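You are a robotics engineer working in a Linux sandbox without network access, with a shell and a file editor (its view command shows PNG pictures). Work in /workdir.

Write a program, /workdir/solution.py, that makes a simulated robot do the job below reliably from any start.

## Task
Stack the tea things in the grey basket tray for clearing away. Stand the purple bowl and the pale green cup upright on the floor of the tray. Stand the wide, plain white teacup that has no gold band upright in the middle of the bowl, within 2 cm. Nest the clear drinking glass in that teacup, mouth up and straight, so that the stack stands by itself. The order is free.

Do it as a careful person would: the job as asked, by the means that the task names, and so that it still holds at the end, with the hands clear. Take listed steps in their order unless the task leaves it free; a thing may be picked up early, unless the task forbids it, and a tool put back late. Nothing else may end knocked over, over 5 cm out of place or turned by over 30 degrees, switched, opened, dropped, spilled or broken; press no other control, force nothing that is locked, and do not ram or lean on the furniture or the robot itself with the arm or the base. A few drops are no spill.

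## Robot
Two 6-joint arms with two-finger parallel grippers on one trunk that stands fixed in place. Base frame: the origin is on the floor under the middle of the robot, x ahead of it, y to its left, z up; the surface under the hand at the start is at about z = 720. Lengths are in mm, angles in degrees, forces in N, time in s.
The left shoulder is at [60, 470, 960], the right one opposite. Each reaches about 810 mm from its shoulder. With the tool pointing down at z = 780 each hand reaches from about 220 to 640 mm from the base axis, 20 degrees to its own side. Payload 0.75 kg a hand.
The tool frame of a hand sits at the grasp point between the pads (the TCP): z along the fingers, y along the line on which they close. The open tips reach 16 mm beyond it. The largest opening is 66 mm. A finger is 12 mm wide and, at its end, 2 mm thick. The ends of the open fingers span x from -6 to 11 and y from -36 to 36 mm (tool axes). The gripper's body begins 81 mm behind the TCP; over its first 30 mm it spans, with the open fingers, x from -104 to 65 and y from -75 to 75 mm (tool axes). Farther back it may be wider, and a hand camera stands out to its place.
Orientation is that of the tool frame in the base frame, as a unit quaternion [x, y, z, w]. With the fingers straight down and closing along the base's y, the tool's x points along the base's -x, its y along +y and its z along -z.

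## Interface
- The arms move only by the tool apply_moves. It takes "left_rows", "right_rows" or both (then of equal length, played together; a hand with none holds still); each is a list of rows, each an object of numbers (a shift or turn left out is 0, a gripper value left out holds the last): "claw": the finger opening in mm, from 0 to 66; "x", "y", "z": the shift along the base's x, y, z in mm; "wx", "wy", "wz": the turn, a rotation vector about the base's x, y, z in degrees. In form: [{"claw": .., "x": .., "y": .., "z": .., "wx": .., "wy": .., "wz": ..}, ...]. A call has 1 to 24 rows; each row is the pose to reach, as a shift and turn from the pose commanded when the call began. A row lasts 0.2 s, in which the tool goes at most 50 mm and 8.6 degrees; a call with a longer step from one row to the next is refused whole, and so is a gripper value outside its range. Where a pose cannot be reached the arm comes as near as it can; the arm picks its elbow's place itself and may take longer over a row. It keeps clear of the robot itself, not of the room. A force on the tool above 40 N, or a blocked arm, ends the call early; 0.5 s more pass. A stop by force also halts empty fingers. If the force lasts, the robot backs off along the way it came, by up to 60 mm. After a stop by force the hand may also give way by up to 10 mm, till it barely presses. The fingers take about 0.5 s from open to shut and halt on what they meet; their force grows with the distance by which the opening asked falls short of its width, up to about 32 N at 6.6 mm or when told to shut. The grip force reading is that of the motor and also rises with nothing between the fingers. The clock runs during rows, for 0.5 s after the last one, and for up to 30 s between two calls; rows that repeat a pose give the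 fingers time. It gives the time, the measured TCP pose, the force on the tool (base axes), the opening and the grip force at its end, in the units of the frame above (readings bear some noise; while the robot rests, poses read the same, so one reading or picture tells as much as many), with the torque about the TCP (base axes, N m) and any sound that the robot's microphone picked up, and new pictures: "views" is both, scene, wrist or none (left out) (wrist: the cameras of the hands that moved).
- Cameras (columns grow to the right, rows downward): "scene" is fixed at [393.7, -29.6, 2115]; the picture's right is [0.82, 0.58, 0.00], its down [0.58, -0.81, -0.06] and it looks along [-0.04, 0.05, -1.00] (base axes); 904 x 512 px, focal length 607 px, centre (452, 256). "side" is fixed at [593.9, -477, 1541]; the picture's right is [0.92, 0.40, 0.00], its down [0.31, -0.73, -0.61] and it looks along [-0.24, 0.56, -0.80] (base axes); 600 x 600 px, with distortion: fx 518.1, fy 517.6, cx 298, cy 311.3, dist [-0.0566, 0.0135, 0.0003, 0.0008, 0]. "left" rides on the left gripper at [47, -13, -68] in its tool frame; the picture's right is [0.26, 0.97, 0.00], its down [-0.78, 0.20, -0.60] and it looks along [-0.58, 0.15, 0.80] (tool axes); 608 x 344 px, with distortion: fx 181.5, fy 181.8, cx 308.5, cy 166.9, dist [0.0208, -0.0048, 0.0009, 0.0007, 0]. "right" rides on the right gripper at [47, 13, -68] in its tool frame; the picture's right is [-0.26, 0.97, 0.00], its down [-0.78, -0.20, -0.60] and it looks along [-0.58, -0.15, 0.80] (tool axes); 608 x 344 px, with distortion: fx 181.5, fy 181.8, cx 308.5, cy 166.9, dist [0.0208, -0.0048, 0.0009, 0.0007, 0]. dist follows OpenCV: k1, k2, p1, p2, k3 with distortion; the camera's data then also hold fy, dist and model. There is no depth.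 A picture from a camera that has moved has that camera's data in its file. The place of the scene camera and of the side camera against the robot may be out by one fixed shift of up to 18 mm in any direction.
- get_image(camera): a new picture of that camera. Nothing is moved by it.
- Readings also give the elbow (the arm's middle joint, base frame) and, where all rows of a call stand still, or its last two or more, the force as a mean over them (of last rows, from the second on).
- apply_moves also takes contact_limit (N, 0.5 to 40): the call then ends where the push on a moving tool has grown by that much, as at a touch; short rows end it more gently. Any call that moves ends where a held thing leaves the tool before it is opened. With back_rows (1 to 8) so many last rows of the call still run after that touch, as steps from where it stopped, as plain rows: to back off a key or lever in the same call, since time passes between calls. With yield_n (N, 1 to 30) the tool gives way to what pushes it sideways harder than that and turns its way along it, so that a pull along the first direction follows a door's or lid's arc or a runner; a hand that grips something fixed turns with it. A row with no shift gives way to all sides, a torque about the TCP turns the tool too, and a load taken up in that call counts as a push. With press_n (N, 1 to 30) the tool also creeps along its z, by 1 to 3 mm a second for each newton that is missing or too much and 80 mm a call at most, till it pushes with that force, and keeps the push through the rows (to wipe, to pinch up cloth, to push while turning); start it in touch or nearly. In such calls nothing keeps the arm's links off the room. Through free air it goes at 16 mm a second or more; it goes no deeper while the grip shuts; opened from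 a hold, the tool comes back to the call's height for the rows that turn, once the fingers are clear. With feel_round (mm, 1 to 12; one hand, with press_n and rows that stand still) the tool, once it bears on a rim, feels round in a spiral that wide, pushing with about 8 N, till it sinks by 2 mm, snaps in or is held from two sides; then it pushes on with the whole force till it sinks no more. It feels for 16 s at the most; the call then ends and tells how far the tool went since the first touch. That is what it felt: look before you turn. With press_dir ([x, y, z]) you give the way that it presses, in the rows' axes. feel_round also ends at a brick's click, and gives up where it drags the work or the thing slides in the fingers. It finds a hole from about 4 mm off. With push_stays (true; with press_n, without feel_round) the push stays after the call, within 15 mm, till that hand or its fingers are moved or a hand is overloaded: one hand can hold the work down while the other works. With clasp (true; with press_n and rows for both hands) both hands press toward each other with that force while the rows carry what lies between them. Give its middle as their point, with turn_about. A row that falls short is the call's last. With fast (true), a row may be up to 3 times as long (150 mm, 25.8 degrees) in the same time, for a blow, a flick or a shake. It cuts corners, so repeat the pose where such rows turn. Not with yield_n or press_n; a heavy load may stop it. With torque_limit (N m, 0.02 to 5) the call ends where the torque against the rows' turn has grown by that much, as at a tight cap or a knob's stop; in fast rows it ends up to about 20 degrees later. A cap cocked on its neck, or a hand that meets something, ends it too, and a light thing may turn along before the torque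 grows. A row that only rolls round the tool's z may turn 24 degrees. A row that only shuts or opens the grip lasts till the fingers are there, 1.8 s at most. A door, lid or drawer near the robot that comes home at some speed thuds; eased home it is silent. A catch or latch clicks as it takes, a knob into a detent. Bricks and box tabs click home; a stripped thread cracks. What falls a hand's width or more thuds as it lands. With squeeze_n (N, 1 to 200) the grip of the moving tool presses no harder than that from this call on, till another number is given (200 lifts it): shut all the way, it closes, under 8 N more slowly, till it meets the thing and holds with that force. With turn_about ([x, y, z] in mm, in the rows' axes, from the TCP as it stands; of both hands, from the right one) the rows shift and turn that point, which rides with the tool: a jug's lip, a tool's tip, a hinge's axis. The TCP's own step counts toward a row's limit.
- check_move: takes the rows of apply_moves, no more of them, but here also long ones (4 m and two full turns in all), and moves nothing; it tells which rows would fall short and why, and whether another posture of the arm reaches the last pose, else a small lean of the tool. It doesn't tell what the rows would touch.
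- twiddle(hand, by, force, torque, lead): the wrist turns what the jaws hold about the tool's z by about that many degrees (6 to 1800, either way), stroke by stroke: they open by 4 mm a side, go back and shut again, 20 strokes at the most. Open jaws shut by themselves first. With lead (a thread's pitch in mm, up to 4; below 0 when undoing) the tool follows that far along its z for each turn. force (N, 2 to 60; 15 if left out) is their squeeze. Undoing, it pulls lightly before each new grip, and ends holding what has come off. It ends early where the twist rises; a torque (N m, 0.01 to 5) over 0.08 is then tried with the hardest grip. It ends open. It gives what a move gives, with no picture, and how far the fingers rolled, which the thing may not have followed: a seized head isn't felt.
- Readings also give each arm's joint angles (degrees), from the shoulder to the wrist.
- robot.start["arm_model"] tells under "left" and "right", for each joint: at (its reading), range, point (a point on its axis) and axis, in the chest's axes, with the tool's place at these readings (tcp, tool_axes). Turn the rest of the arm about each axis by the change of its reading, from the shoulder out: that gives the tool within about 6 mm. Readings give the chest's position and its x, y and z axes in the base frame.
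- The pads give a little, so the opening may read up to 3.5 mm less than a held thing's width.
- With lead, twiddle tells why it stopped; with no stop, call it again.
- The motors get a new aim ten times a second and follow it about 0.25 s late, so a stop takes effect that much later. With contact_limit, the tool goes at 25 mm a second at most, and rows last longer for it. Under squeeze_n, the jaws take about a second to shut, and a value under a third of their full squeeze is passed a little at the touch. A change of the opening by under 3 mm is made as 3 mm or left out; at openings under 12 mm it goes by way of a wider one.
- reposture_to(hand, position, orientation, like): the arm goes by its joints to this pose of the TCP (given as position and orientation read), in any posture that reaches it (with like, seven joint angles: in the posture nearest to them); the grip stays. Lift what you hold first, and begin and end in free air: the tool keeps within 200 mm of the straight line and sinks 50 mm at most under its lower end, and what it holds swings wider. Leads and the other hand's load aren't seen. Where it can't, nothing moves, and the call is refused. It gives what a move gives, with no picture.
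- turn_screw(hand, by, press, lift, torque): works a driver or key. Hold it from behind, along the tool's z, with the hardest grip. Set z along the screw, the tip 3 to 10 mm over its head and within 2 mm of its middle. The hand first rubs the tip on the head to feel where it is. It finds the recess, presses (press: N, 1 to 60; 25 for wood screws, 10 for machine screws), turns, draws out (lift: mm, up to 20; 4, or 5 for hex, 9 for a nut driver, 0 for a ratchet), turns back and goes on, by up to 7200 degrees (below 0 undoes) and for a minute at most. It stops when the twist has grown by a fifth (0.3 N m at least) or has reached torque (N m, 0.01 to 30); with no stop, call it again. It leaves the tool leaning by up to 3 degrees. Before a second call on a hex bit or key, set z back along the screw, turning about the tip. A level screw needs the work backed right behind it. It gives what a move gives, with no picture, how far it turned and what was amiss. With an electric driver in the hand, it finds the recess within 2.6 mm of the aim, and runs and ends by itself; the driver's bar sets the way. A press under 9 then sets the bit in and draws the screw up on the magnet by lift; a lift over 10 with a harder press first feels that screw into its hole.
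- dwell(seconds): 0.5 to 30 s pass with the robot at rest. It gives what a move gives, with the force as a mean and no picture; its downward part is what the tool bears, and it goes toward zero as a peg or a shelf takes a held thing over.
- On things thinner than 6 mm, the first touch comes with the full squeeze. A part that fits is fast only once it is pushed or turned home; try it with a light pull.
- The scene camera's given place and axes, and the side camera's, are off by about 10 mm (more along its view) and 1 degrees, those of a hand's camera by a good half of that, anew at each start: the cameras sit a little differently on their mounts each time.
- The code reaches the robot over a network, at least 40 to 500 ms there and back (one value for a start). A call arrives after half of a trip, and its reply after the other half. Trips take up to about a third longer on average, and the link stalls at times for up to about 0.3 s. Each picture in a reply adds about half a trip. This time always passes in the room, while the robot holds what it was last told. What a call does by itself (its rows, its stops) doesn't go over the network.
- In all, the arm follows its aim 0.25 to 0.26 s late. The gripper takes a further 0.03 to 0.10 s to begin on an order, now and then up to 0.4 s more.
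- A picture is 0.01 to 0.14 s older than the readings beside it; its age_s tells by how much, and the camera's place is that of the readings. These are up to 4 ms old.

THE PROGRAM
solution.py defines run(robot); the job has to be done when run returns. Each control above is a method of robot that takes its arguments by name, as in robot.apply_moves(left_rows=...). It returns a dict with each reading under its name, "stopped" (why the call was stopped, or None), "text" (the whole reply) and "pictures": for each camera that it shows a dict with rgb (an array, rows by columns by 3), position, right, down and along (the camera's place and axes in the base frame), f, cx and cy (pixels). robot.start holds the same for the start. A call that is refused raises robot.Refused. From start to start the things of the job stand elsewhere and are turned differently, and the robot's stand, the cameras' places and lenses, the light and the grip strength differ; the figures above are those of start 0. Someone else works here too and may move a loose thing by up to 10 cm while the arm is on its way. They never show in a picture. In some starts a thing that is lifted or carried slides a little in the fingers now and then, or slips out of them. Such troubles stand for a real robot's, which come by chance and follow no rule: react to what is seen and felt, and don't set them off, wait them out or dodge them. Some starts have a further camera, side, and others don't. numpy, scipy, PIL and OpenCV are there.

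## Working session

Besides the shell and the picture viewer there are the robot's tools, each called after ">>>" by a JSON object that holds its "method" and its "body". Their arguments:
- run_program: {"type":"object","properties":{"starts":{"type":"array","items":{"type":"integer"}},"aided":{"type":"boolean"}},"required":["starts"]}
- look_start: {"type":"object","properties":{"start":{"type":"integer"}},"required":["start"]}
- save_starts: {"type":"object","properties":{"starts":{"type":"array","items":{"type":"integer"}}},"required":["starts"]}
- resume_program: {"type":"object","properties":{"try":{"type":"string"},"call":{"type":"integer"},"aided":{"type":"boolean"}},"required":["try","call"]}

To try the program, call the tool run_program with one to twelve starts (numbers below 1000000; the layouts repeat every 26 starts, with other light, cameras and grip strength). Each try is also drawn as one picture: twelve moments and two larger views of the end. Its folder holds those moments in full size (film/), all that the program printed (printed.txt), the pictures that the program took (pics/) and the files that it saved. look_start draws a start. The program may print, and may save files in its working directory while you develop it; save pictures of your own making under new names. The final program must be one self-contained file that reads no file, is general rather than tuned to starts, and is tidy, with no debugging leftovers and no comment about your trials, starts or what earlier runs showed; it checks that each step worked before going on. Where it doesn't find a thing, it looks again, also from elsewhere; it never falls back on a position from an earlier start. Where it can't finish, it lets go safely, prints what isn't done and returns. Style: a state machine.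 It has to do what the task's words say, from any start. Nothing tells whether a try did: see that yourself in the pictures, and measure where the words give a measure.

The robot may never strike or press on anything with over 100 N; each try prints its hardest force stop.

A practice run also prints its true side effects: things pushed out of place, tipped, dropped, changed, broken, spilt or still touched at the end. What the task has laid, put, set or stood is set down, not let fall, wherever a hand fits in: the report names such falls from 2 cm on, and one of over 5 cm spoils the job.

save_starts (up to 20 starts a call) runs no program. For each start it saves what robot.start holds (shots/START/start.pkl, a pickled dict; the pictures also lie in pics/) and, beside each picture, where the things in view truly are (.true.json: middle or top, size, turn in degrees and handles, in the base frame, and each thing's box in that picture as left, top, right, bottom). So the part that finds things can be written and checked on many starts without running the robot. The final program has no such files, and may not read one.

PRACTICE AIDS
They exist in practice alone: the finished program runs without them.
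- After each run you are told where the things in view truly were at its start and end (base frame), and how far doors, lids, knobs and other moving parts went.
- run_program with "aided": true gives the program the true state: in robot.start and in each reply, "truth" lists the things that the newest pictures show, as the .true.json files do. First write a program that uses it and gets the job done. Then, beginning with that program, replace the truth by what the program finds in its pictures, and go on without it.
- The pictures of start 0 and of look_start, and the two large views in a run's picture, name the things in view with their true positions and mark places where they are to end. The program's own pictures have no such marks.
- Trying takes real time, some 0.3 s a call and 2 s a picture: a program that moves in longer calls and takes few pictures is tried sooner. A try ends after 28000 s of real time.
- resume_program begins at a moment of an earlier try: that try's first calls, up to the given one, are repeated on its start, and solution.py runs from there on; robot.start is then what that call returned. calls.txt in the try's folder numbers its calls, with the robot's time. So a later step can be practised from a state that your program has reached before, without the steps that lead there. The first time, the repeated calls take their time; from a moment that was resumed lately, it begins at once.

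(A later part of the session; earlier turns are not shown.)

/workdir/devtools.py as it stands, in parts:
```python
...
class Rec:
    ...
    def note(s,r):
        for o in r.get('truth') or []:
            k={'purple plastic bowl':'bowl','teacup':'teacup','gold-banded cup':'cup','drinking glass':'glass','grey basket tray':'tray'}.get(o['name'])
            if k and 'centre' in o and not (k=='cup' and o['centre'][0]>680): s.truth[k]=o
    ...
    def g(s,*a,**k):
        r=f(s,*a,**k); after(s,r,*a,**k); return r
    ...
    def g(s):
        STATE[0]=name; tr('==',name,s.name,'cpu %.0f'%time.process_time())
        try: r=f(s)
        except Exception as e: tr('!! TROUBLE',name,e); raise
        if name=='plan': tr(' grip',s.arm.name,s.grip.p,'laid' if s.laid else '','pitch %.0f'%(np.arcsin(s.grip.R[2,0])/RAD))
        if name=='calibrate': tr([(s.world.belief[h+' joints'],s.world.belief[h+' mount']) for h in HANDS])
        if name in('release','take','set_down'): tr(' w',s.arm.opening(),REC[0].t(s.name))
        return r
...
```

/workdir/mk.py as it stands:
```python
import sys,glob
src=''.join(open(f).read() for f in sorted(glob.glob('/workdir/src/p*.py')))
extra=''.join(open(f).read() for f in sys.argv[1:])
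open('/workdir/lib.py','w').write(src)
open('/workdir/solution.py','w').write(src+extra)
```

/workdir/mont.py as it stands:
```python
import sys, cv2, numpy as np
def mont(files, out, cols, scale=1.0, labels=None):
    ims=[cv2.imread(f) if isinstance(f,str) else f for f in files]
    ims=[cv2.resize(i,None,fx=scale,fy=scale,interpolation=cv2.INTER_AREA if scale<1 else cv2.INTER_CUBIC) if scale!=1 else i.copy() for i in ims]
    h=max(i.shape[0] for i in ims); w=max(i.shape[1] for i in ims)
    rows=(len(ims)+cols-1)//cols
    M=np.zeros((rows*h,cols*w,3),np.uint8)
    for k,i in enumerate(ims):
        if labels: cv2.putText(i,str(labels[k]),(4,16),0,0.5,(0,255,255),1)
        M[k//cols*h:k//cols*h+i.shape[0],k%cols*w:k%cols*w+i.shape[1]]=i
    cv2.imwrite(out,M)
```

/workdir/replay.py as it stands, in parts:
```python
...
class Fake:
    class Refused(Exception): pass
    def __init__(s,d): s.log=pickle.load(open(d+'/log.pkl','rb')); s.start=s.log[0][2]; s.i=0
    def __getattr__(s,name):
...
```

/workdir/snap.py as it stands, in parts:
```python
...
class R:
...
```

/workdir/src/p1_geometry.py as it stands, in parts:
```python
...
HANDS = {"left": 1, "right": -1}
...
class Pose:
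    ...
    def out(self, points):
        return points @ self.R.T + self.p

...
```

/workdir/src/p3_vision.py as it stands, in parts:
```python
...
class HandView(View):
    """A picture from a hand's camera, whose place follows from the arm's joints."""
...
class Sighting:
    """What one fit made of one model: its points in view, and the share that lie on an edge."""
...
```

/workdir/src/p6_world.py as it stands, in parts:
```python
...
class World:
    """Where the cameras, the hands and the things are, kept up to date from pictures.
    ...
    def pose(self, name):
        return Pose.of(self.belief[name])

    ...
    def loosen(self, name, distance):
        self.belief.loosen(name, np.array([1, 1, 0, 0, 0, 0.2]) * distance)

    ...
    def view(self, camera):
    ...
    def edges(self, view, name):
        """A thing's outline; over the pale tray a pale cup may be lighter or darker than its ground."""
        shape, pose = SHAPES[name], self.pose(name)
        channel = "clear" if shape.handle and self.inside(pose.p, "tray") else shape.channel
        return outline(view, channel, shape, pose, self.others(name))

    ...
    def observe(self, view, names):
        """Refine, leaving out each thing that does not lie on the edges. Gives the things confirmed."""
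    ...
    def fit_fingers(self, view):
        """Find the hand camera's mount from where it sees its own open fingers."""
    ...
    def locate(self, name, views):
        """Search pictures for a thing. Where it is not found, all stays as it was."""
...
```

View /workdir/v/a.png

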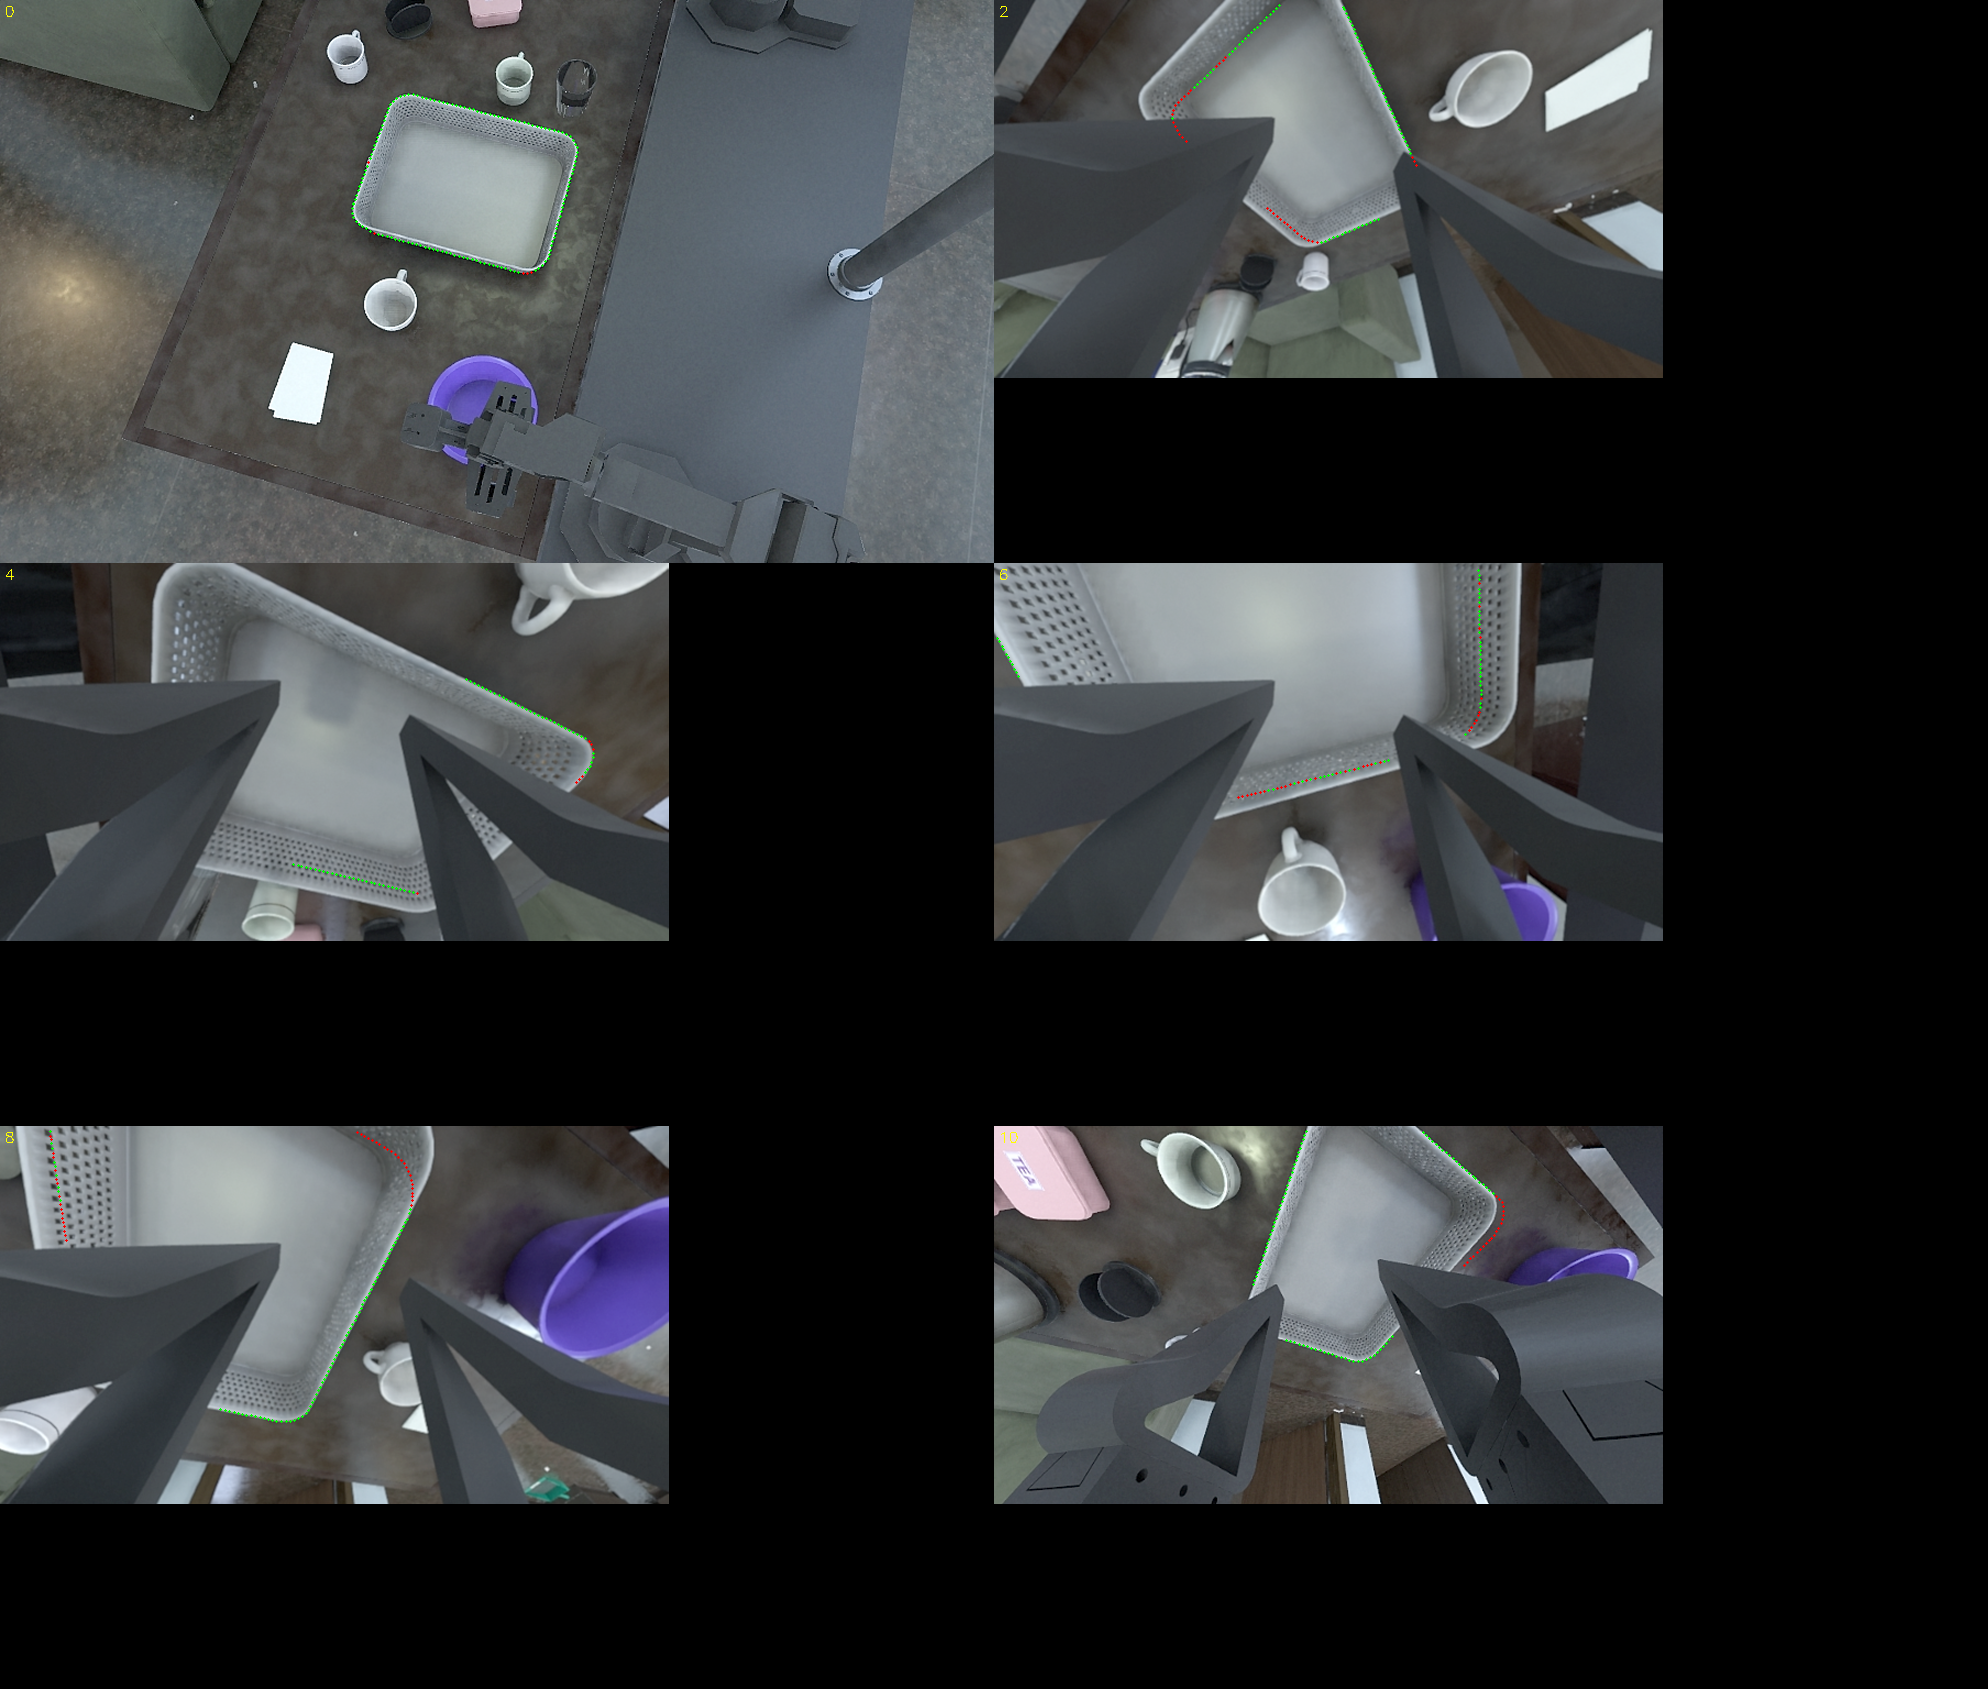

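```bash
cd /workdir && ls runs | wc -l; ls runs/*/log.pkl | sed 's/runs\///; s/\/log.pkl//' | tr '\n' ' '; du -sh runs; df -h /workdir | tail -1; nproc; cat replay.py | head -40
```

```text
201
002_start1 003_start0 003_start3 003_start4 003_start5 003_start7 004_start1 005_start1 010_start0 011_start0 012_start1 012_start2 012_start3 012_start4 012_start5 012_start6 013_start1 013_start3 013_start5 013_start6 013_start7 013_start8 014_start26 014_start27 014_start28 014_start29 014_start30 014_start31 014_start32 014_start33 014_start34 014_start35 014_start36 014_start37 015_start38 015_start52 015_start53 015_start54 015_start55 015_start56 015_start57 015_start58 015_start59 015_start60 015_start61 015_start62 016_start3 016_start38 016_start52 016_start56 016_start59 016_start60 017_start3 017_start38 017_start52 017_start56 017_start59 017_start60 018_start26 018_start27 018_start28 018_start29 018_start30 018_start31 019_start26 019_start28 019_start29 019_start30 019_start31 019_start32 019_start33 019_start34 020_start78 020_start79 020_start80 020_start81 020_start82 020_start83 020_start84 020_start85 020_start86 020_start87 020_start88 020_start89 021_start27 021_start28 021_start29 021_start30 021_start31 021_start33 021_start34 021_start35 021_start36 021_start37 021_start38 021_start83 022_start52 022_start53 022_start54 022_start55 022_start56 022_start57 022_start58 022_start59 022_start60 022_start61 025_start45 026_start1 026_start10 026_start11 026_start2 026_start3 026_start4 026_start45 026_start5 026_start6 026_start7 026_start8 026_start9 027_start2 027_start3 027_start4 027_start45 027_start5 027_start7 028_start1 028_start3 028_start45 028_start5 029_start12 029_start16 029_start20 029_start23 029_start3 029_start44 029_start7 029_start9 030_start14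 030_start18 030_start2 030_start20 030_start8 030_start9 031_start26 031_start28 031_start31 031_start32 031_start33 032_start26 032_start27 032_start29 032_start30 033_start26 033_start27 033_start29 033_start30 035_start109 035_start113 035_start115 rep 15G	runs
/dev/vda        252G   17G   66G  20% /
2
import sys,pickle,glob,os
sys.path.insert(0,'/workdir')
import solution as S
class Done(BaseException): pass
class Fake:
    class Refused(Exception): pass
    def __init__(s,d): s.log=pickle.load(open(d+'/log.pkl','rb')); s.start=s.log[0][2]; s.i=0
    def __getattr__(s,name):
        def call(**kw):
            s.i+=1
            if s.i>=len(s.log) or s.log[s.i][0]!=name: raise Done()
            if isinstance(s.log[s.i][2],str): raise s.Refused(s.log[s.i][2])
            return s.log[s.i][2]
        return call
def rundir(a): return sorted(glob.glob('/workdir/runs/%s*'%a))[-1]
if __name__=='__main__':
    f=Fake(rundir(sys.argv[1])); os.makedirs('/workdir/runs/rep',exist_ok=True); os.chdir('/workdir/runs/rep')
    try: S.run(f)
    except Done: print('diverged/ended at',f.i,'of',len(f.log))
```

```bash
cd /workdir && cat > c0.py <<'E'
import pickle,glob,numpy as np
seen={}
for d in sorted(glob.glob('runs/*/log.pkl')):
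    n=int(d.split('start')[1].split('/')[0].split('_')[0])
    seen[n]=d
for n,d in sorted(seen.items()):
    L=pickle.load(open(d,'rb')); P=L[0][2]['pictures']
    print(n,d.split('/')[1],{k:(v['rgb'].shape[1::-1],round(v['f'])) for k,v in P.items()})
E
python3 c0.py
```

```text
Traceback (most recent call last):
  File "/workdir/c0.py", line 4, in <module>
    n=int(d.split('start')[1].split('/')[0].split('_')[0])
          ~~~~~~~~~~~~~~~~^^^
IndexError: list index out of range
```

```bash
cd /workdir && sed -i "s#runs/\*/log.pkl#runs/0*/log.pkl#" c0.py && python3 c0.py
```

```text
0 011_start0 {'scene': ((904, 512), 607), 'right': ((608, 344), 182), 'left': ((608, 344), 182), 'side': ((600, 600), 518)}
1 028_start1 {'scene': ((904, 512), 615), 'right': ((608, 344), 182), 'left': ((608, 344), 182), 'side': ((600, 600), 776)}
2 030_start2 {'scene': ((904, 512), 703), 'right': ((608, 344), 182), 'left': ((608, 344), 182)}
3 029_start3 {'scene': ((904, 512), 703), 'right': ((608, 344), 182), 'left': ((608, 344), 182), 'side': ((600, 600), 581)}
4 027_start4 {'scene': ((904, 512), 464), 'right': ((608, 344), 182), 'left': ((608, 344), 182), 'side': ((600, 600), 530)}
5 028_start5 {'scene': ((904, 512), 703), 'right': ((608, 344), 182), 'left': ((608, 344), 182), 'side': ((600, 600), 543)}
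6 026_start6 {'scene': ((904, 512), 529), 'right': ((608, 344), 182), 'left': ((608, 344), 182), 'side': ((600, 600), 776)}
7 029_start7 {'scene': ((904, 512), 703), 'right': ((608, 344), 182), 'left': ((608, 344), 182), 'side': ((600, 600), 562)}
8 030_start8 {'scene': ((904, 512), 467), 'right': ((608, 344), 182), 'left': ((608, 344), 182)}
9 030_start9 {'scene': ((904, 512), 673), 'right': ((608, 344), 182), 'left': ((608, 344), 182)}
10 026_start10 {'scene': ((904, 512), 703), 'right': ((608, 344), 182), 'left': ((608, 344), 182), 'side': ((600, 600), 538)}
11 026_start11 {'scene': ((904, 512), 549), 'right': ((608, 344), 182), 'left': ((608, 344), 182), 'side': ((600, 600), 776)}
12 029_start12 {'scene': ((904, 512), 703), 'right': ((608, 344), 182), 'left': ((608, 344), 182), 'side': ((600, 600), 564)}
14 030_start14 {'scene': ((904, 512), 703), 'right': ((608, 344), 182), 'left': ((608, 344), 182)}
16 029_start16 {'scene': ((904, 512), 703), 'right': ((608, 344), 182), 'left': ((608, 344), 182), 'side': ((600, 600), 546)}
18 030_start18 {'scene': ((904, 512), 703), 'right': ((608, 344), 182), 'left': ((608, 344), 182)}
20 030_start20 {'scene': ((904, 512), 703), 'right': ((608, 344), 182), 'left': ((608, 344), 182)}
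23 029_start23 {'scene': ((904, 512), 626), 'right': ((608, 344), 182), 'left': ((608, 344), 182), 'side': ((600, 600), 767)}
26 033_start26 {'scene': ((904, 512), 476), 'right': ((608, 344), 182), 'left': ((608, 344), 182), 'side': ((600, 600), 735)}
27 033_start27 {'scene': ((904, 512), 703), 'right': ((608, 344), 182), 'left': ((608, 344), 182), 'side': ((600, 600), 776)}
28 031_start28 {'scene': ((904, 512), 703), 'right': ((608, 344), 182), 'left': ((608, 344), 182), 'side': ((600, 600), 539)}
29 033_start29 {'scene': ((904, 512), 556), 'right': ((608, 344), 182), 'left': ((608, 344), 182), 'side': ((600, 600), 652)}
30 033_start30 {'scene': ((904, 512), 424), 'right': ((608, 344), 182), 'left': ((608, 344), 182), 'side': ((600, 600), 518)}
31 031_start31 {'scene': ((904, 512), 544), 'right': ((608, 344), 182), 'left': ((608, 344), 182), 'side': ((600, 600), 745)}
32 031_start32 {'scene': ((904, 512), 587), 'right': ((608, 344), 182), 'left': ((608, 344), 182), 'side': ((600, 600), 559)}
33 031_start33 {'scene': ((904, 512), 422), 'right': ((608, 344), 182), 'left': ((608, 344), 182), 'side': ((600, 600), 589)}
34 021_start34 {'scene': ((904, 512), 467), 'right': ((608, 344), 182), 'left': ((608, 344), 182), 'side': ((600, 600), 552)}
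35 021_start35 {'scene': ((904, 512), 703), 'right': ((608, 344), 182), 'left': ((608, 344), 182), 'side': ((600, 600), 748)}
36 021_start36 {'scene': ((904, 512), 703), 'right': ((608, 344), 182), 'left': ((608, 344), 182), 'side': ((600, 600), 549)}
37 021_start37 {'scene': ((904, 512), 451), 'right': ((608, 344), 182), 'left': ((608, 344), 182), 'side': ((600, 600), 776)}
38 021_start38 {'scene': ((904, 512), 690), 'right': ((608, 344), 182), 'left': ((608, 344), 182), 'side': ((600, 600), 563)}
44 029_start44 {'scene': ((904, 512), 441), 'right': ((608, 344), 182), 'left': ((608, 344), 182), 'side': ((600, 600), 776)}
45 028_start45 {'scene': ((904, 512), 563), 'right': ((608, 344), 182), 'left': ((608, 344), 182), 'side': ((600, 600), 535)}
52 022_start52 {'scene': ((904, 512), 485), 'right': ((608, 344), 182), 'left': ((608, 344), 182)}
53 022_start53 {'scene': ((904, 512), 474), 'right': ((608, 344), 182), 'left': ((608, 344), 182)}
54 022_start54 {'scene': ((904, 512), 477), 'right': ((608, 344), 182), 'left': ((608, 344), 182)}
55 022_start55 {'scene': ((904, 512), 511), 'right': ((608, 344), 182), 'left': ((608, 344), 182)}
56 022_start56 {'scene': ((904, 512), 641), 'right': ((608, 344), 182), 'left': ((608, 344), 182)}
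57 022_start57 {'scene': ((904, 512), 451), 'right': ((608, 344), 182), 'left': ((608, 344), 182)}
58 022_start58 {'scene': ((904, 512), 509), 'right': ((608, 344), 182), 'left': ((608, 344), 182)}
59 022_start59 {'scene': ((904, 512), 682), 'right': ((608, 344), 182), 'left': ((608, 344), 182)}
60 022_start60 {'scene': ((904, 512), 495), 'right': ((608, 344), 182), 'left': ((608, 344), 182)}
61 022_start61 {'scene': ((904, 512), 651), 'right': ((608, 344), 182), 'left': ((608, 344), 182)}
62 015_start62 {'scene': ((904, 512), 451), 'right': ((608, 344), 182), 'left': ((608, 344), 182)}
78 020_start78 {'scene': ((904, 512), 703), 'right': ((608, 344), 182), 'left': ((608, 344), 182), 'side': ((600, 600), 540)}
79 020_start79 {'scene': ((904, 512), 703), 'right': ((608, 344), 182), 'left': ((608, 344), 182), 'side': ((600, 600), 539)}
80 020_start80 {'scene': ((904, 512), 532), 'right': ((608, 344), 182), 'left': ((608, 344), 182), 'side': ((600, 600), 776)}
81 020_start81 {'scene': ((904, 512), 700), 'right': ((608, 344), 182), 'left': ((608, 344), 182), 'side': ((600, 600), 555)}
82 020_start82 {'scene': ((904, 512), 679), 'right': ((608, 344), 182), 'left': ((608, 344), 182), 'side': ((600, 600), 706)}
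83 021_start83 {'scene': ((904, 512), 471), 'right': ((608, 344), 182), 'left': ((608, 344), 182), 'side': ((600, 600), 776)}
84 020_start84 {'scene': ((904, 512), 549), 'right': ((608, 344), 182), 'left': ((608, 344), 182), 'side': ((600, 600), 653)}
85 020_start85 {'scene': ((904, 512), 703), 'right': ((608, 344), 182), 'left': ((608, 344), 182), 'side': ((600, 600), 541)}
86 020_start86 {'scene': ((904, 512), 490), 'right': ((608, 344), 182), 'left': ((608, 344), 182), 'side': ((600, 600), 776)}
87 020_start87 {'scene': ((904, 512), 703), 'right': ((608, 344), 182), 'left': ((608, 344), 182), 'side': ((600, 600), 776)}
88 020_start88 {'scene': ((904, 512), 489), 'right': ((608, 344), 182), 'left': ((608, 344), 182), 'side': ((600, 600), 601)}
89 020_start89 {'scene': ((904, 512), 703), 'right': ((608, 344), 182), 'left': ((608, 344), 182), 'side': ((600, 600), 556)}
109 035_start109 {'scene': ((904, 512), 676), 'right': ((608, 344), 182), 'left': ((608, 344), 182), 'side': ((600, 600), 556)}
113 035_start113 {'scene': ((904, 512), 695), 'right': ((608, 344), 182), 'left': ((608, 344), 182), 'side': ((600, 600), 537)}
115 035_start115 {'scene': ((904, 512), 462), 'right': ((608, 344), 182), 'left': ((608, 344), 182), 'side': ((600, 600), 622)}
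```

```bash
cd /workdir && python3 mk.py devtools.py && cat > c1.py <<'E'
from snap import *
ims=[];labs=[]
for r in ['035_start109','035_start113','035_start115','033_start26','033_start27','031_start31']:
    L=pickle.load(open('runs/%s/log.pkl'%r,'rb')); P=L[0][2]['pictures']
    w=World(R(L))
    for h in HANDS:
        v=HandView(w.arms[h],P[h]); print(r,h,v.mount.p,v.mount.R.T.round(2).tolist(),v.focal,v.centre,v.dist.round(3).tolist())
        ims.append(P[h]['rgb'][...,::-1].copy()); labs.append(r+h)
mont(ims,'v/a.png',4,0.8,labs)
E
python3 c1.py
```

```text
035_start109 left [ 47.5 -12.3 -68.1] [[0.26, 0.97, 0.0], [-0.77, 0.21, -0.6], [-0.58, 0.15, 0.8]] [181.5 181.8] [308.5 166.9] [0.021, -0.005, 0.001, 0.001, 0.0]
035_start109 right [ 48.4  12.4 -67.6] [[-0.25, 0.97, -0.0], [-0.78, -0.2, -0.6], [-0.58, -0.15, 0.8]] [181.5 181.8] [308.5 166.9] [0.021, -0.005, 0.001, 0.001, 0.0]
035_start113 left [ 47.6 -12.4 -67.8] [[0.26, 0.97, -0.0], [-0.78, 0.2, -0.6], [-0.58, 0.15, 0.8]] [181.5 181.8] [308.5 166.9] [0.021, -0.005, 0.001, 0.001, 0.0]
035_start113 right [ 46.5  12.2 -67.2] [[-0.26, 0.97, -0.0], [-0.78, -0.21, -0.6], [-0.58, -0.15, 0.8]] [181.5 181.8] [308.5 166.9] [0.021, -0.005, 0.001, 0.001, 0.0]
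035_start115 left [ 47.4 -12.2 -68.1] [[0.26, 0.97, -0.0], [-0.77, 0.21, -0.6], [-0.58, 0.15, 0.8]] [181.5 181.8] [308.5 166.9] [0.021, -0.005, 0.001, 0.001, 0.0]
035_start115 right [ 48.6  12.3 -67.6] [[-0.26, 0.97, -0.0], [-0.77, -0.21, -0.6], [-0.58, -0.15, 0.8]] [181.5 181.8] [308.5 166.9] [0.021, -0.005, 0.001, 0.001, 0.0]
033_start26 left [ 47.8 -12.7 -67.6] [[0.26, 0.97, -0.0], [-0.78, 0.2, -0.6], [-0.58, 0.15, 0.8]] [181.5 181.8] [308.5 166.9] [0.021, -0.005, 0.001, 0.001, 0.0]
033_start26 right [ 46.9  11.6 -67.4] [[-0.26, 0.97, -0.0], [-0.78, -0.21, -0.6], [-0.58, -0.15, 0.8]] [181.5 181.8] [308.5 166.9] [0.021, -0.005, 0.001, 0.001, 0.0]
033_start27 left [ 47.6 -12.8 -67.3] [[0.26, 0.97, -0.0], [-0.78, 0.2, -0.6], [-0.57, 0.15, 0.8]] [181.5 181.8] [308.5 166.9] [0.021, -0.005, 0.001, 0.001, 0.0]
033_start27 right [ 47.4  13.1 -66.9] [[-0.26, 0.97, 0.0], [-0.78, -0.2, -0.6], [-0.58, -0.15, 0.8]] [181.5 181.8] [308.5 166.9] [0.021, -0.005, 0.001, 0.001, 0.0]
031_start31 left [ 47.9 -12.5 -67.9] [[0.26, 0.97, -0.0], [-0.78, 0.21, -0.59], [-0.58, 0.15, 0.8]] [181.5 181.8] [308.5 166.9] [0.021, -0.005, 0.001, 0.001, 0.0]
031_start31 right [ 47.2  11.9 -67.0] [[-0.26, 0.97, 0.0], [-0.78, -0.21, -0.6], [-0.58, -0.15, 0.8]] [181.5 181.8] [308.5 166.9] [0.021, -0.005, 0.001, 0.001, 0.0]
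```

View /workdir/v/a.png

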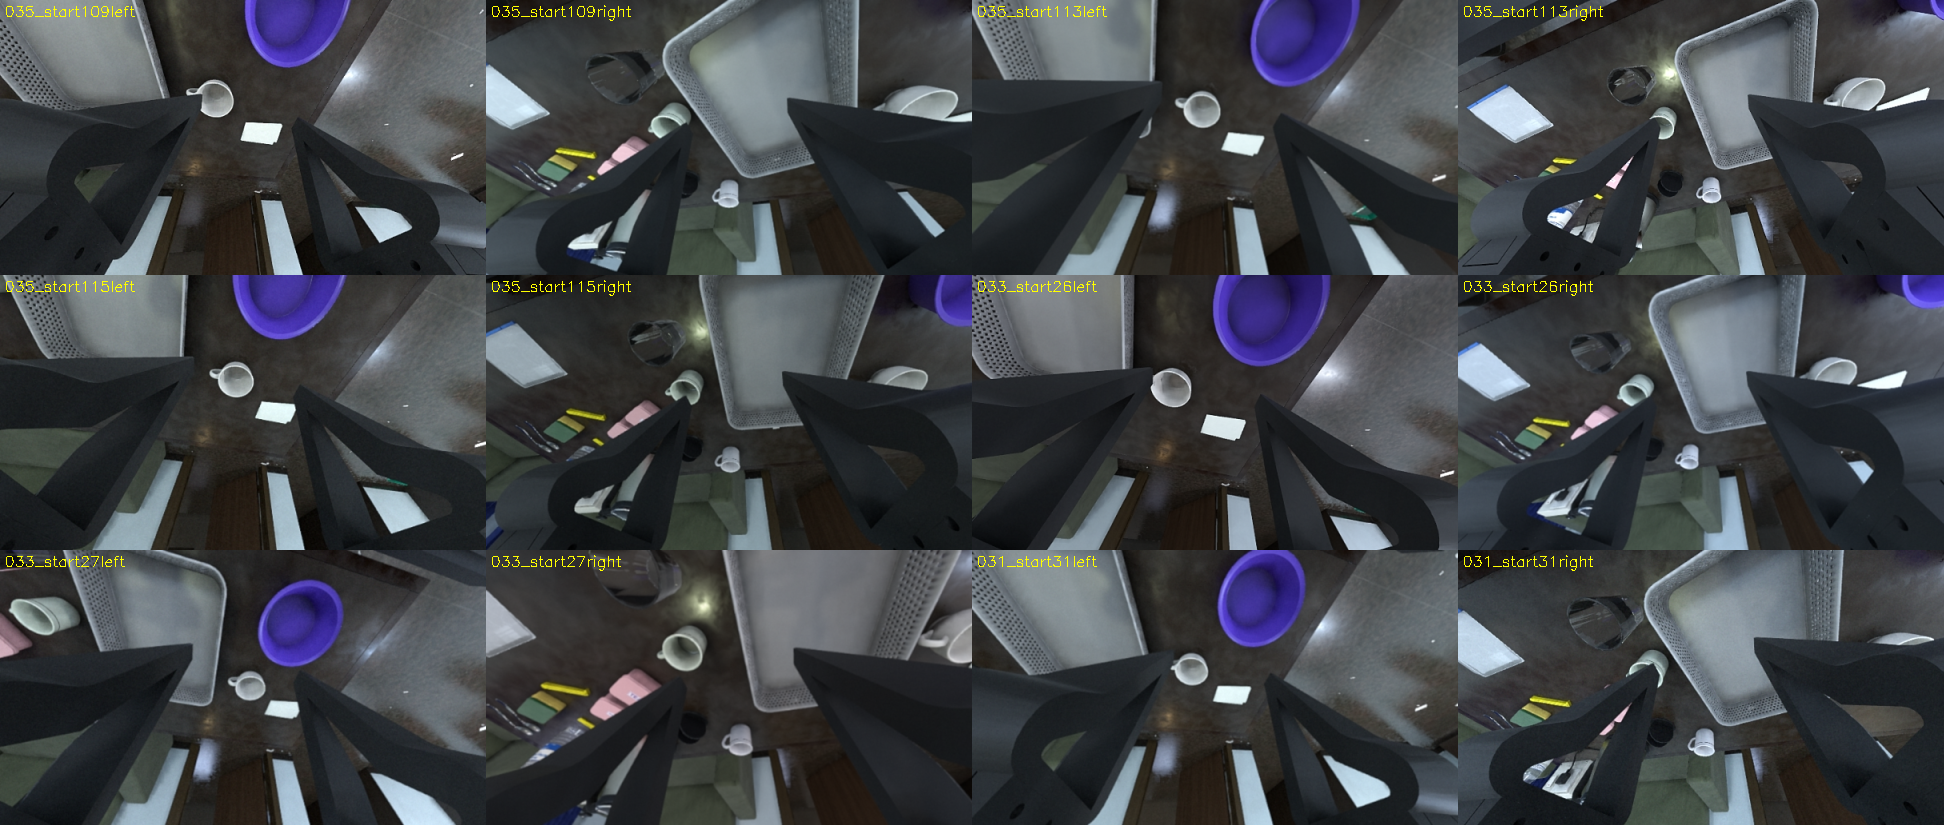

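```bash
cd /workdir && cat > c2.py <<'E'
"""cache calibration views"""
import pickle,glob,numpy as np,os,sys
os.makedirs('cal',exist_ok=True)
seen={}
for d in sorted(glob.glob('runs/0*/log.pkl')):
    if int(d.split('/')[1][:3])<14: continue
    n=int(d.split('start')[1].split('/')[0].split('_')[0]); seen[n]=d
for n,d in sorted(seen.items()):
    if os.path.exists('cal/%d.pkl'%n): continue
    L=pickle.load(open(d,'rb')); out=dict(start=L[0][2],views={'left':[],'right':[],'scene':[],'side':[]},run=d); last=L[0][2]
    truth={}
    for name,kw,r in L:
        if not isinstance(r,dict): continue
        for o in r.get('truth') or []: truth.setdefault(o['name'] if not (o['name']=='gold-banded cup' and o.get('centre',[0])[0]>680) else 'x',o)
        if 'left_joint angles' in r: last={k:v for k,v in r.items() if k not in('pictures','truth')}
        if name=='get_image':
            c=kw['camera']
            if c in('left','right') and len(out['views']['scene'])>=2: break
            out['views'][c].append((last,r['pictures'][c]))
    out['truth']=truth
    print(n,d,{k:len(v) for k,v in out['views'].items()},len(truth))
    pickle.dump(out,open('cal/%d.pkl'%n,'wb'))
E
python3 c2.py
```

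```text
1 runs/028_start1/log.pkl {'left': 4, 'right': 4, 'scene': 2, 'side': 1} 20
2 runs/030_start2/log.pkl {'left': 4, 'right': 4, 'scene': 2, 'side': 0} 19
3 runs/029_start3/log.pkl {'left': 4, 'right': 4, 'scene': 2, 'side': 1} 20
4 runs/027_start4/log.pkl {'left': 4, 'right': 4, 'scene': 2, 'side': 1} 20
5 runs/028_start5/log.pkl {'left': 4, 'right': 4, 'scene': 2, 'side': 1} 20
6 runs/026_start6/log.pkl {'left': 4, 'right': 4, 'scene': 2, 'side': 1} 19
7 runs/029_start7/log.pkl {'left': 4, 'right': 4, 'scene': 2, 'side': 1} 19
8 runs/030_start8/log.pkl {'left': 4, 'right': 4, 'scene': 2, 'side': 0} 21
9 runs/030_start9/log.pkl {'left': 4, 'right': 4, 'scene': 2, 'side': 0} 20
10 runs/026_start10/log.pkl {'left': 4, 'right': 4, 'scene': 2, 'side': 1} 19
11 runs/026_start11/log.pkl {'left': 4, 'right': 4, 'scene': 2, 'side': 1} 20
12 runs/029_start12/log.pkl {'left': 4, 'right': 4, 'scene': 2, 'side': 1} 19
14 runs/030_start14/log.pkl {'left': 4, 'right': 4, 'scene': 2, 'side': 0} 19
16 runs/029_start16/log.pkl {'left': 4, 'right': 4, 'scene': 2, 'side': 1} 21
18 runs/030_start18/log.pkl {'left': 4, 'right': 4, 'scene': 2, 'side': 0} 21
20 runs/030_start20/log.pkl {'left': 4, 'right': 4, 'scene': 2, 'side': 0} 20
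23 runs/029_start23/log.pkl {'left': 4, 'right': 4, 'scene': 2, 'side': 1} 19
26 runs/033_start26/log.pkl {'left': 4, 'right': 4, 'scene': 2, 'side': 1} 20
27 runs/033_start27/log.pkl {'left': 4, 'right': 4, 'scene': 2, 'side': 1} 18
28 runs/031_start28/log.pkl {'left': 4, 'right': 4, 'scene': 2, 'side': 1} 20
29 runs/033_start29/log.pkl {'left': 4, 'right': 4, 'scene': 2, 'side': 1} 19
30 runs/033_start30/log.pkl {'left': 4, 'right': 4, 'scene': 2, 'side': 1} 20
31 runs/031_start31/log.pkl {'left': 4, 'right': 4, 'scene': 2, 'side': 1} 19
32 runs/031_start32/log.pkl {'left': 4, 'right': 4, 'scene': 2, 'side': 1} 19
33 runs/031_start33/log.pkl {'left': 4, 'right': 4, 'scene': 2, 'side': 1} 20
34 runs/021_start34/log.pkl {'left': 4, 'right': 4, 'scene': 2, 'side': 1} 20
35 runs/021_start35/log.pkl {'left': 4, 'right': 4, 'scene': 2, 'side': 1} 21
36 runs/021_start36/log.pkl {'left': 4, 'right': 4, 'scene': 2, 'side': 1} 21
37 runs/021_start37/log.pkl {'left': 4, 'right': 4, 'scene': 2, 'side': 1} 19
38 runs/021_start38/log.pkl {'left': 4, 'right': 4, 'scene': 2, 'side': 1} 19
44 runs/029_start44/log.pkl {'left': 4, 'right': 4, 'scene': 2, 'side': 1} 21
45 runs/028_start45/log.pkl {'left': 4, 'right': 4, 'scene': 2, 'side': 1} 20
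52 runs/022_start52/log.pkl {'left': 4, 'right': 4, 'scene': 2, 'side': 0} 19
53 runs/022_start53/log.pkl {'left': 4, 'right': 4, 'scene': 2, 'side': 0} 18
54 runs/022_start54/log.pkl {'left': 4, 'right': 4, 'scene': 2, 'side': 0} 21
55 runs/022_start55/log.pkl {'left': 4, 'right': 4, 'scene': 2, 'side': 0} 18
56 runs/022_start56/log.pkl {'left': 4, 'right': 4, 'scene': 2, 'side': 0} 19
57 runs/022_start57/log.pkl {'left': 4, 'right': 4, 'scene': 2, 'side': 0} 19
58 runs/022_start58/log.pkl {'left': 4, 'right': 4, 'scene': 2, 'side': 0} 20
59 runs/022_start59/log.pkl {'left': 4, 'right': 4, 'scene': 2, 'side': 0} 19
60 runs/022_start60/log.pkl {'left': 4, 'right': 4, 'scene': 2, 'side': 0} 21
61 runs/022_start61/log.pkl {'left': 4, 'right': 4, 'scene': 2, 'side': 0} 20
62 runs/015_start62/log.pkl {'left': 4, 'right': 4, 'scene': 2, 'side': 0} 19
78 runs/020_start78/log.pkl {'left': 4, 'right': 4, 'scene': 2, 'side': 1} 18
79 runs/020_start79/log.pkl {'left': 4, 'right': 4, 'scene': 2, 'side': 1} 20
80 runs/020_start80/log.pkl {'left': 4, 'right': 4, 'scene': 2, 'side': 1} 20
81 runs/020_start81/log.pkl {'left': 4, 'right': 4, 'scene': 2, 'side': 1} 20
82 runs/020_start82/log.pkl {'left': 4, 'right': 4, 'scene': 2, 'side': 1} 19
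83 runs/021_start83/log.pkl {'left': 4, 'right': 4, 'scene': 2, 'side': 1} 21
84 runs/020_start84/log.pkl {'left': 4, 'right': 4, 'scene': 2, 'side': 1} 21
85 runs/020_start85/log.pkl {'left': 4, 'right': 4, 'scene': 2, 'side': 1} 20
86 runs/020_start86/log.pkl {'left': 4, 'right': 4, 'scene': 2, 'side': 1} 19
87 runs/020_start87/log.pkl {'left': 4, 'right': 4, 'scene': 2, 'side': 1} 20
88 runs/020_start88/log.pkl {'left': 4, 'right': 4, 'scene': 2, 'side': 1} 19
89 runs/020_start89/log.pkl {'left': 4, 'right': 4, 'scene': 2, 'side': 1} 20
109 runs/035_start109/log.pkl {'left': 4, 'right': 4, 'scene': 2, 'side': 1} 19
113 runs/035_start113/log.pkl {'left': 4, 'right': 4, 'scene': 2, 'side': 1} 20
115 runs/035_start115/log.pkl {'left': 4, 'right': 4, 'scene': 2, 'side': 1} 20
```

```bash
cd /workdir && cat > c3.py <<'E'
"""offline calibration with the library as built"""
import sys,pickle,glob,time,numpy as np,cv2
import lib as S
from lib import *
np.set_printoptions(precision=1,suppress=True,linewidth=220,formatter={'float':lambda x:'%5.1f'%x})
class Fake:
    class Refused(Exception): pass
    def __init__(s,C): s.C=C; s.start=C['start']; s.i=dict.fromkeys(C['views'],0); s.w=None
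    def get_image(s,camera):
        v=s.C['views'][camera]; r,p=v[min(s.i[camera],len(v)-1)]; s.i[camera]+=1; s.w.reply=r
        return {'pictures':{camera:p}}
def load(n):
    C=pickle.load(open('cal/%d.pkl'%n,'rb')); f=Fake(C); w=f.w=World(f); return C,f,w
def starts(): return sorted(int(p[4:-4]) for p in glob.glob('cal/*.pkl'))
if __name__=='__main__':
  for n in (list(map(int,sys.argv[1:])) or starts()):
    C,f,w=load(n); t=time.process_time()
    w.locate('tray',[w.view('scene')]); T=C['truth']['grey basket tray']; e0=w.pose('tray').p[:2]-T['centre'][:2]; w.loosen('tray',20); out=[]
    for h in HANDS:
        s=''
        for k in range(4):
            v=w.view(h); ff=w.fit_fingers(v); ok=w.observe(v,['tray']); g=Sighting(w.edges(v,'tray'))
            s+=' %s%3d/%.2f'%(' ' if ff else '!',g.count,g.support)
        out.append(s)
    print('%3d'%n,e0,w.pose('tray').p[:2]-T['centre'][:2],' |'.join(out),w.belief['left mount'][:3],w.belief['right mount'][:3],'%.1f'%(time.process_time()-t),flush=True)
E
python3 mk.py devtools.py; OMP_NUM_THREADS=1 python3 c3.py
```

```text
Traceback (most recent call last):
  File "/workdir/c3.py", line 18, in <module>
    w.locate('tray',[w.view('scene')]); T=C['truth']['grey basket tray']; e0=w.pose('tray').p[:2]-T['centre'][:2]; w.loosen('tray',20); out=[]
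                                                                                                  ~^^^^^^^^^^
KeyError: 'centre'
```

```bash
cd /workdir && python3 - <<'E'
import pickle
C=pickle.load(open('cal/1.pkl','rb'))
for k,v in C['truth'].items(): print(k,str(v)[:300])
print([o for o in C['start']['truth'] if 'tray' in o['name']])
E
```

```text
purple plastic bowl {'name': 'purple plastic bowl', 'centre': [329.0, 299.0, 760.0], 'size': [176.0, 172.0, 81.0], 'yaw': 62.0, 'tilt': 0, 'foot_top_z': [720.0, 801.0]}
grey basket tray {'name': 'grey basket tray', 'top': [440.0, 0.0, 723.0], 'size': [225.0, 306.0], 'yaw': -90.0}
gold-banded cup {'name': 'gold-banded cup', 'centre': [435.0, -254.0, 755.0], 'size': [95.0, 66.0, 70.0], 'yaw': -90.0, 'tilt': 0, 'foot_top_z': [720.0, 790.0], 'handles': [[435.0, -294.0, 763.0]]}
teacup {'name': 'teacup', 'centre': [520.0, 228.0, 751.0], 'size': [112.0, 86.0, 62.0], 'yaw': -90.0, 'tilt': 0, 'foot_top_z': [720.0, 782.0], 'handles': [[520.0, 176.0, 760.0]]}
purple tub {'name': 'purple tub', 'top': [329.0, 299.0, 724.0], 'size': [93.0, 93.0], 'yaw': 62.0}
drinking glass {'name': 'drinking glass', 'centre': [320.0, -240.0, 774.0], 'size': [72.0, 70.0, 108.0], 'yaw': -90.0, 'tilt': 0, 'foot_top_z': [720.0, 828.0]}
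small paper scrap {'name': 'small paper scrap', 'centre': [654.0, -23.0, 721.0], 'corners': [[659.0, -34.0, 721.0], [659.0, -12.0, 720.0], [649.0, -12.0, 721.0], [649.0, -34.0, 721.0]], 'top_z': 722.0, 'own_corners': [[649.0, -12.0, 721.0], [649.0, -34.0, 721.0], [659.0, -34.0, 721.0], [659.0, -12.0, 720.0]], 'lies_o
pink tea box lid {'name': 'pink tea box lid', 'centre': [520.0, -405.0, 765.0], 'size': [100.0, 74.0, 11.0], 'yaw': 25.0, 'tilt': 0, 'foot_top_z': [759.0, 770.0]}
pink tea box {'name': 'pink tea box', 'centre': [520.0, -405.0, 743.0], 'size': [92.0, 66.0, 46.0], 'yaw': 25.0, 'tilt': 0, 'foot_top_z': [720.0, 766.0]}
left zip lip {'name': 'left zip lip', 'centre': [231.0, -595.0, 723.0], 'size': [38.0, 5.0, 2.0], 'yaw': -86.0, 'tilt': 0, 'foot_top_z': [722.0, 724.0]}
clear zip bag {'name': 'clear zip bag', 'centre': [298.0, -650.0, 727.0], 'corners': [[368.0, -728.0, 720.0], [356.0, -563.0, 721.0], [232.0, -572.0, 722.0], [244.0, -737.0, 722.0]], 'top_z': 738.0}
middle zip lip {'name': 'middle zip lip', 'centre': [235.0, -655.0, 723.0], 'size': [74.0, 5.0, 2.0], 'yaw': -86.0, 'tilt': 0, 'foot_top_z': [722.0, 724.0]}
pink sugar box lid {'name': 'pink sugar box lid', 'centre': [565.0, -500.0, 765.0], 'size': [100.0, 74.0, 11.0], 'yaw': 28.0, 'tilt': 0, 'foot_top_z': [759.0, 770.0]}
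bag clip catch {'name': 'bag clip catch', 'centre': [505.0, -572.0, 725.0], 'handles': [[497.0, -566.0, 725.0]], 'moves': 'turns', 'axis': [0.0, 0.0, -1.0], 'pivot': [509.0, -578.0, 725.0], 'now': -0.0, 'shut_open': [0.0, 35.0]}
bag clip arm {'name': 'bag clip arm', 'centre': [482.0, -613.0, 725.0], 'handles': [[499.0, -583.0, 728.0]], 'moves': 'turns', 'axis': [0.0, 0.0, 1.0], 'pivot': [462.0, -659.0, 725.0], 'now': 0.0, 'shut_open': [0.0, 70.0]}
right zip lip {'name': 'right zip lip', 'centre': [239.0, -714.0, 723.0], 'size': [38.0, 5.0, 2.0], 'yaw': -86.0, 'tilt': 0, 'foot_top_z': [722.0, 724.0]}
x {'name': 'gold-banded cup', 'centre': [750.0, -214.0, 755.0], 'size': [95.0, 66.0, 70.0], 'yaw': -90.0, 'tilt': 0, 'foot_top_z': [720.0, 790.0], 'handles': [[750.0, -254.0, 763.0]]}
black napkin holder {'name': 'black napkin holder', 'centre': [675.0, -335.0, 757.0], 'size': [96.0, 77.0, 74.0], 'yaw': -140.0, 'tilt': 0, 'foot_top_z': [720.0, 794.0]}
pink sugar box {'name': 'pink sugar box', 'centre': [565.0, -500.0, 743.0], 'size': [92.0, 66.0, 46.0], 'yaw': 28.0, 'tilt': 0, 'foot_top_z': [720.0, 766.0]}
paper napkin {'name': 'paper napkin', 'centre': [627.0, 404.0, 725.0], 'corners': [[672.0, 350.0, 725.0], [656.0, 467.0, 725.0], [582.0, 457.0, 724.0], [599.0, 340.0, 725.0]], 'top_z': 725.0, 'own_corners': [[582.0, 457.0, 724.0], [599.0, 340.0, 725.0], [672.0, 350.0, 725.0], [656.0, 467.0, 725.0]], 'lies_open':
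[{'name': 'grey basket tray', 'top': [440.0, 0.0, 723.0], 'size': [225.0, 306.0], 'yaw': -90.0}, {'name': 'grey basket tray', 'centre': [440.0, 0.0, 754.0], 'size': [271.0, 352.0, 69.0], 'yaw': -90.0, 'tilt': 0, 'foot_top_z': [720.0, 789.0], 'handles': [[266.0, 0.0, 780.0], [614.0, 0.0, 780.0]]}]
```

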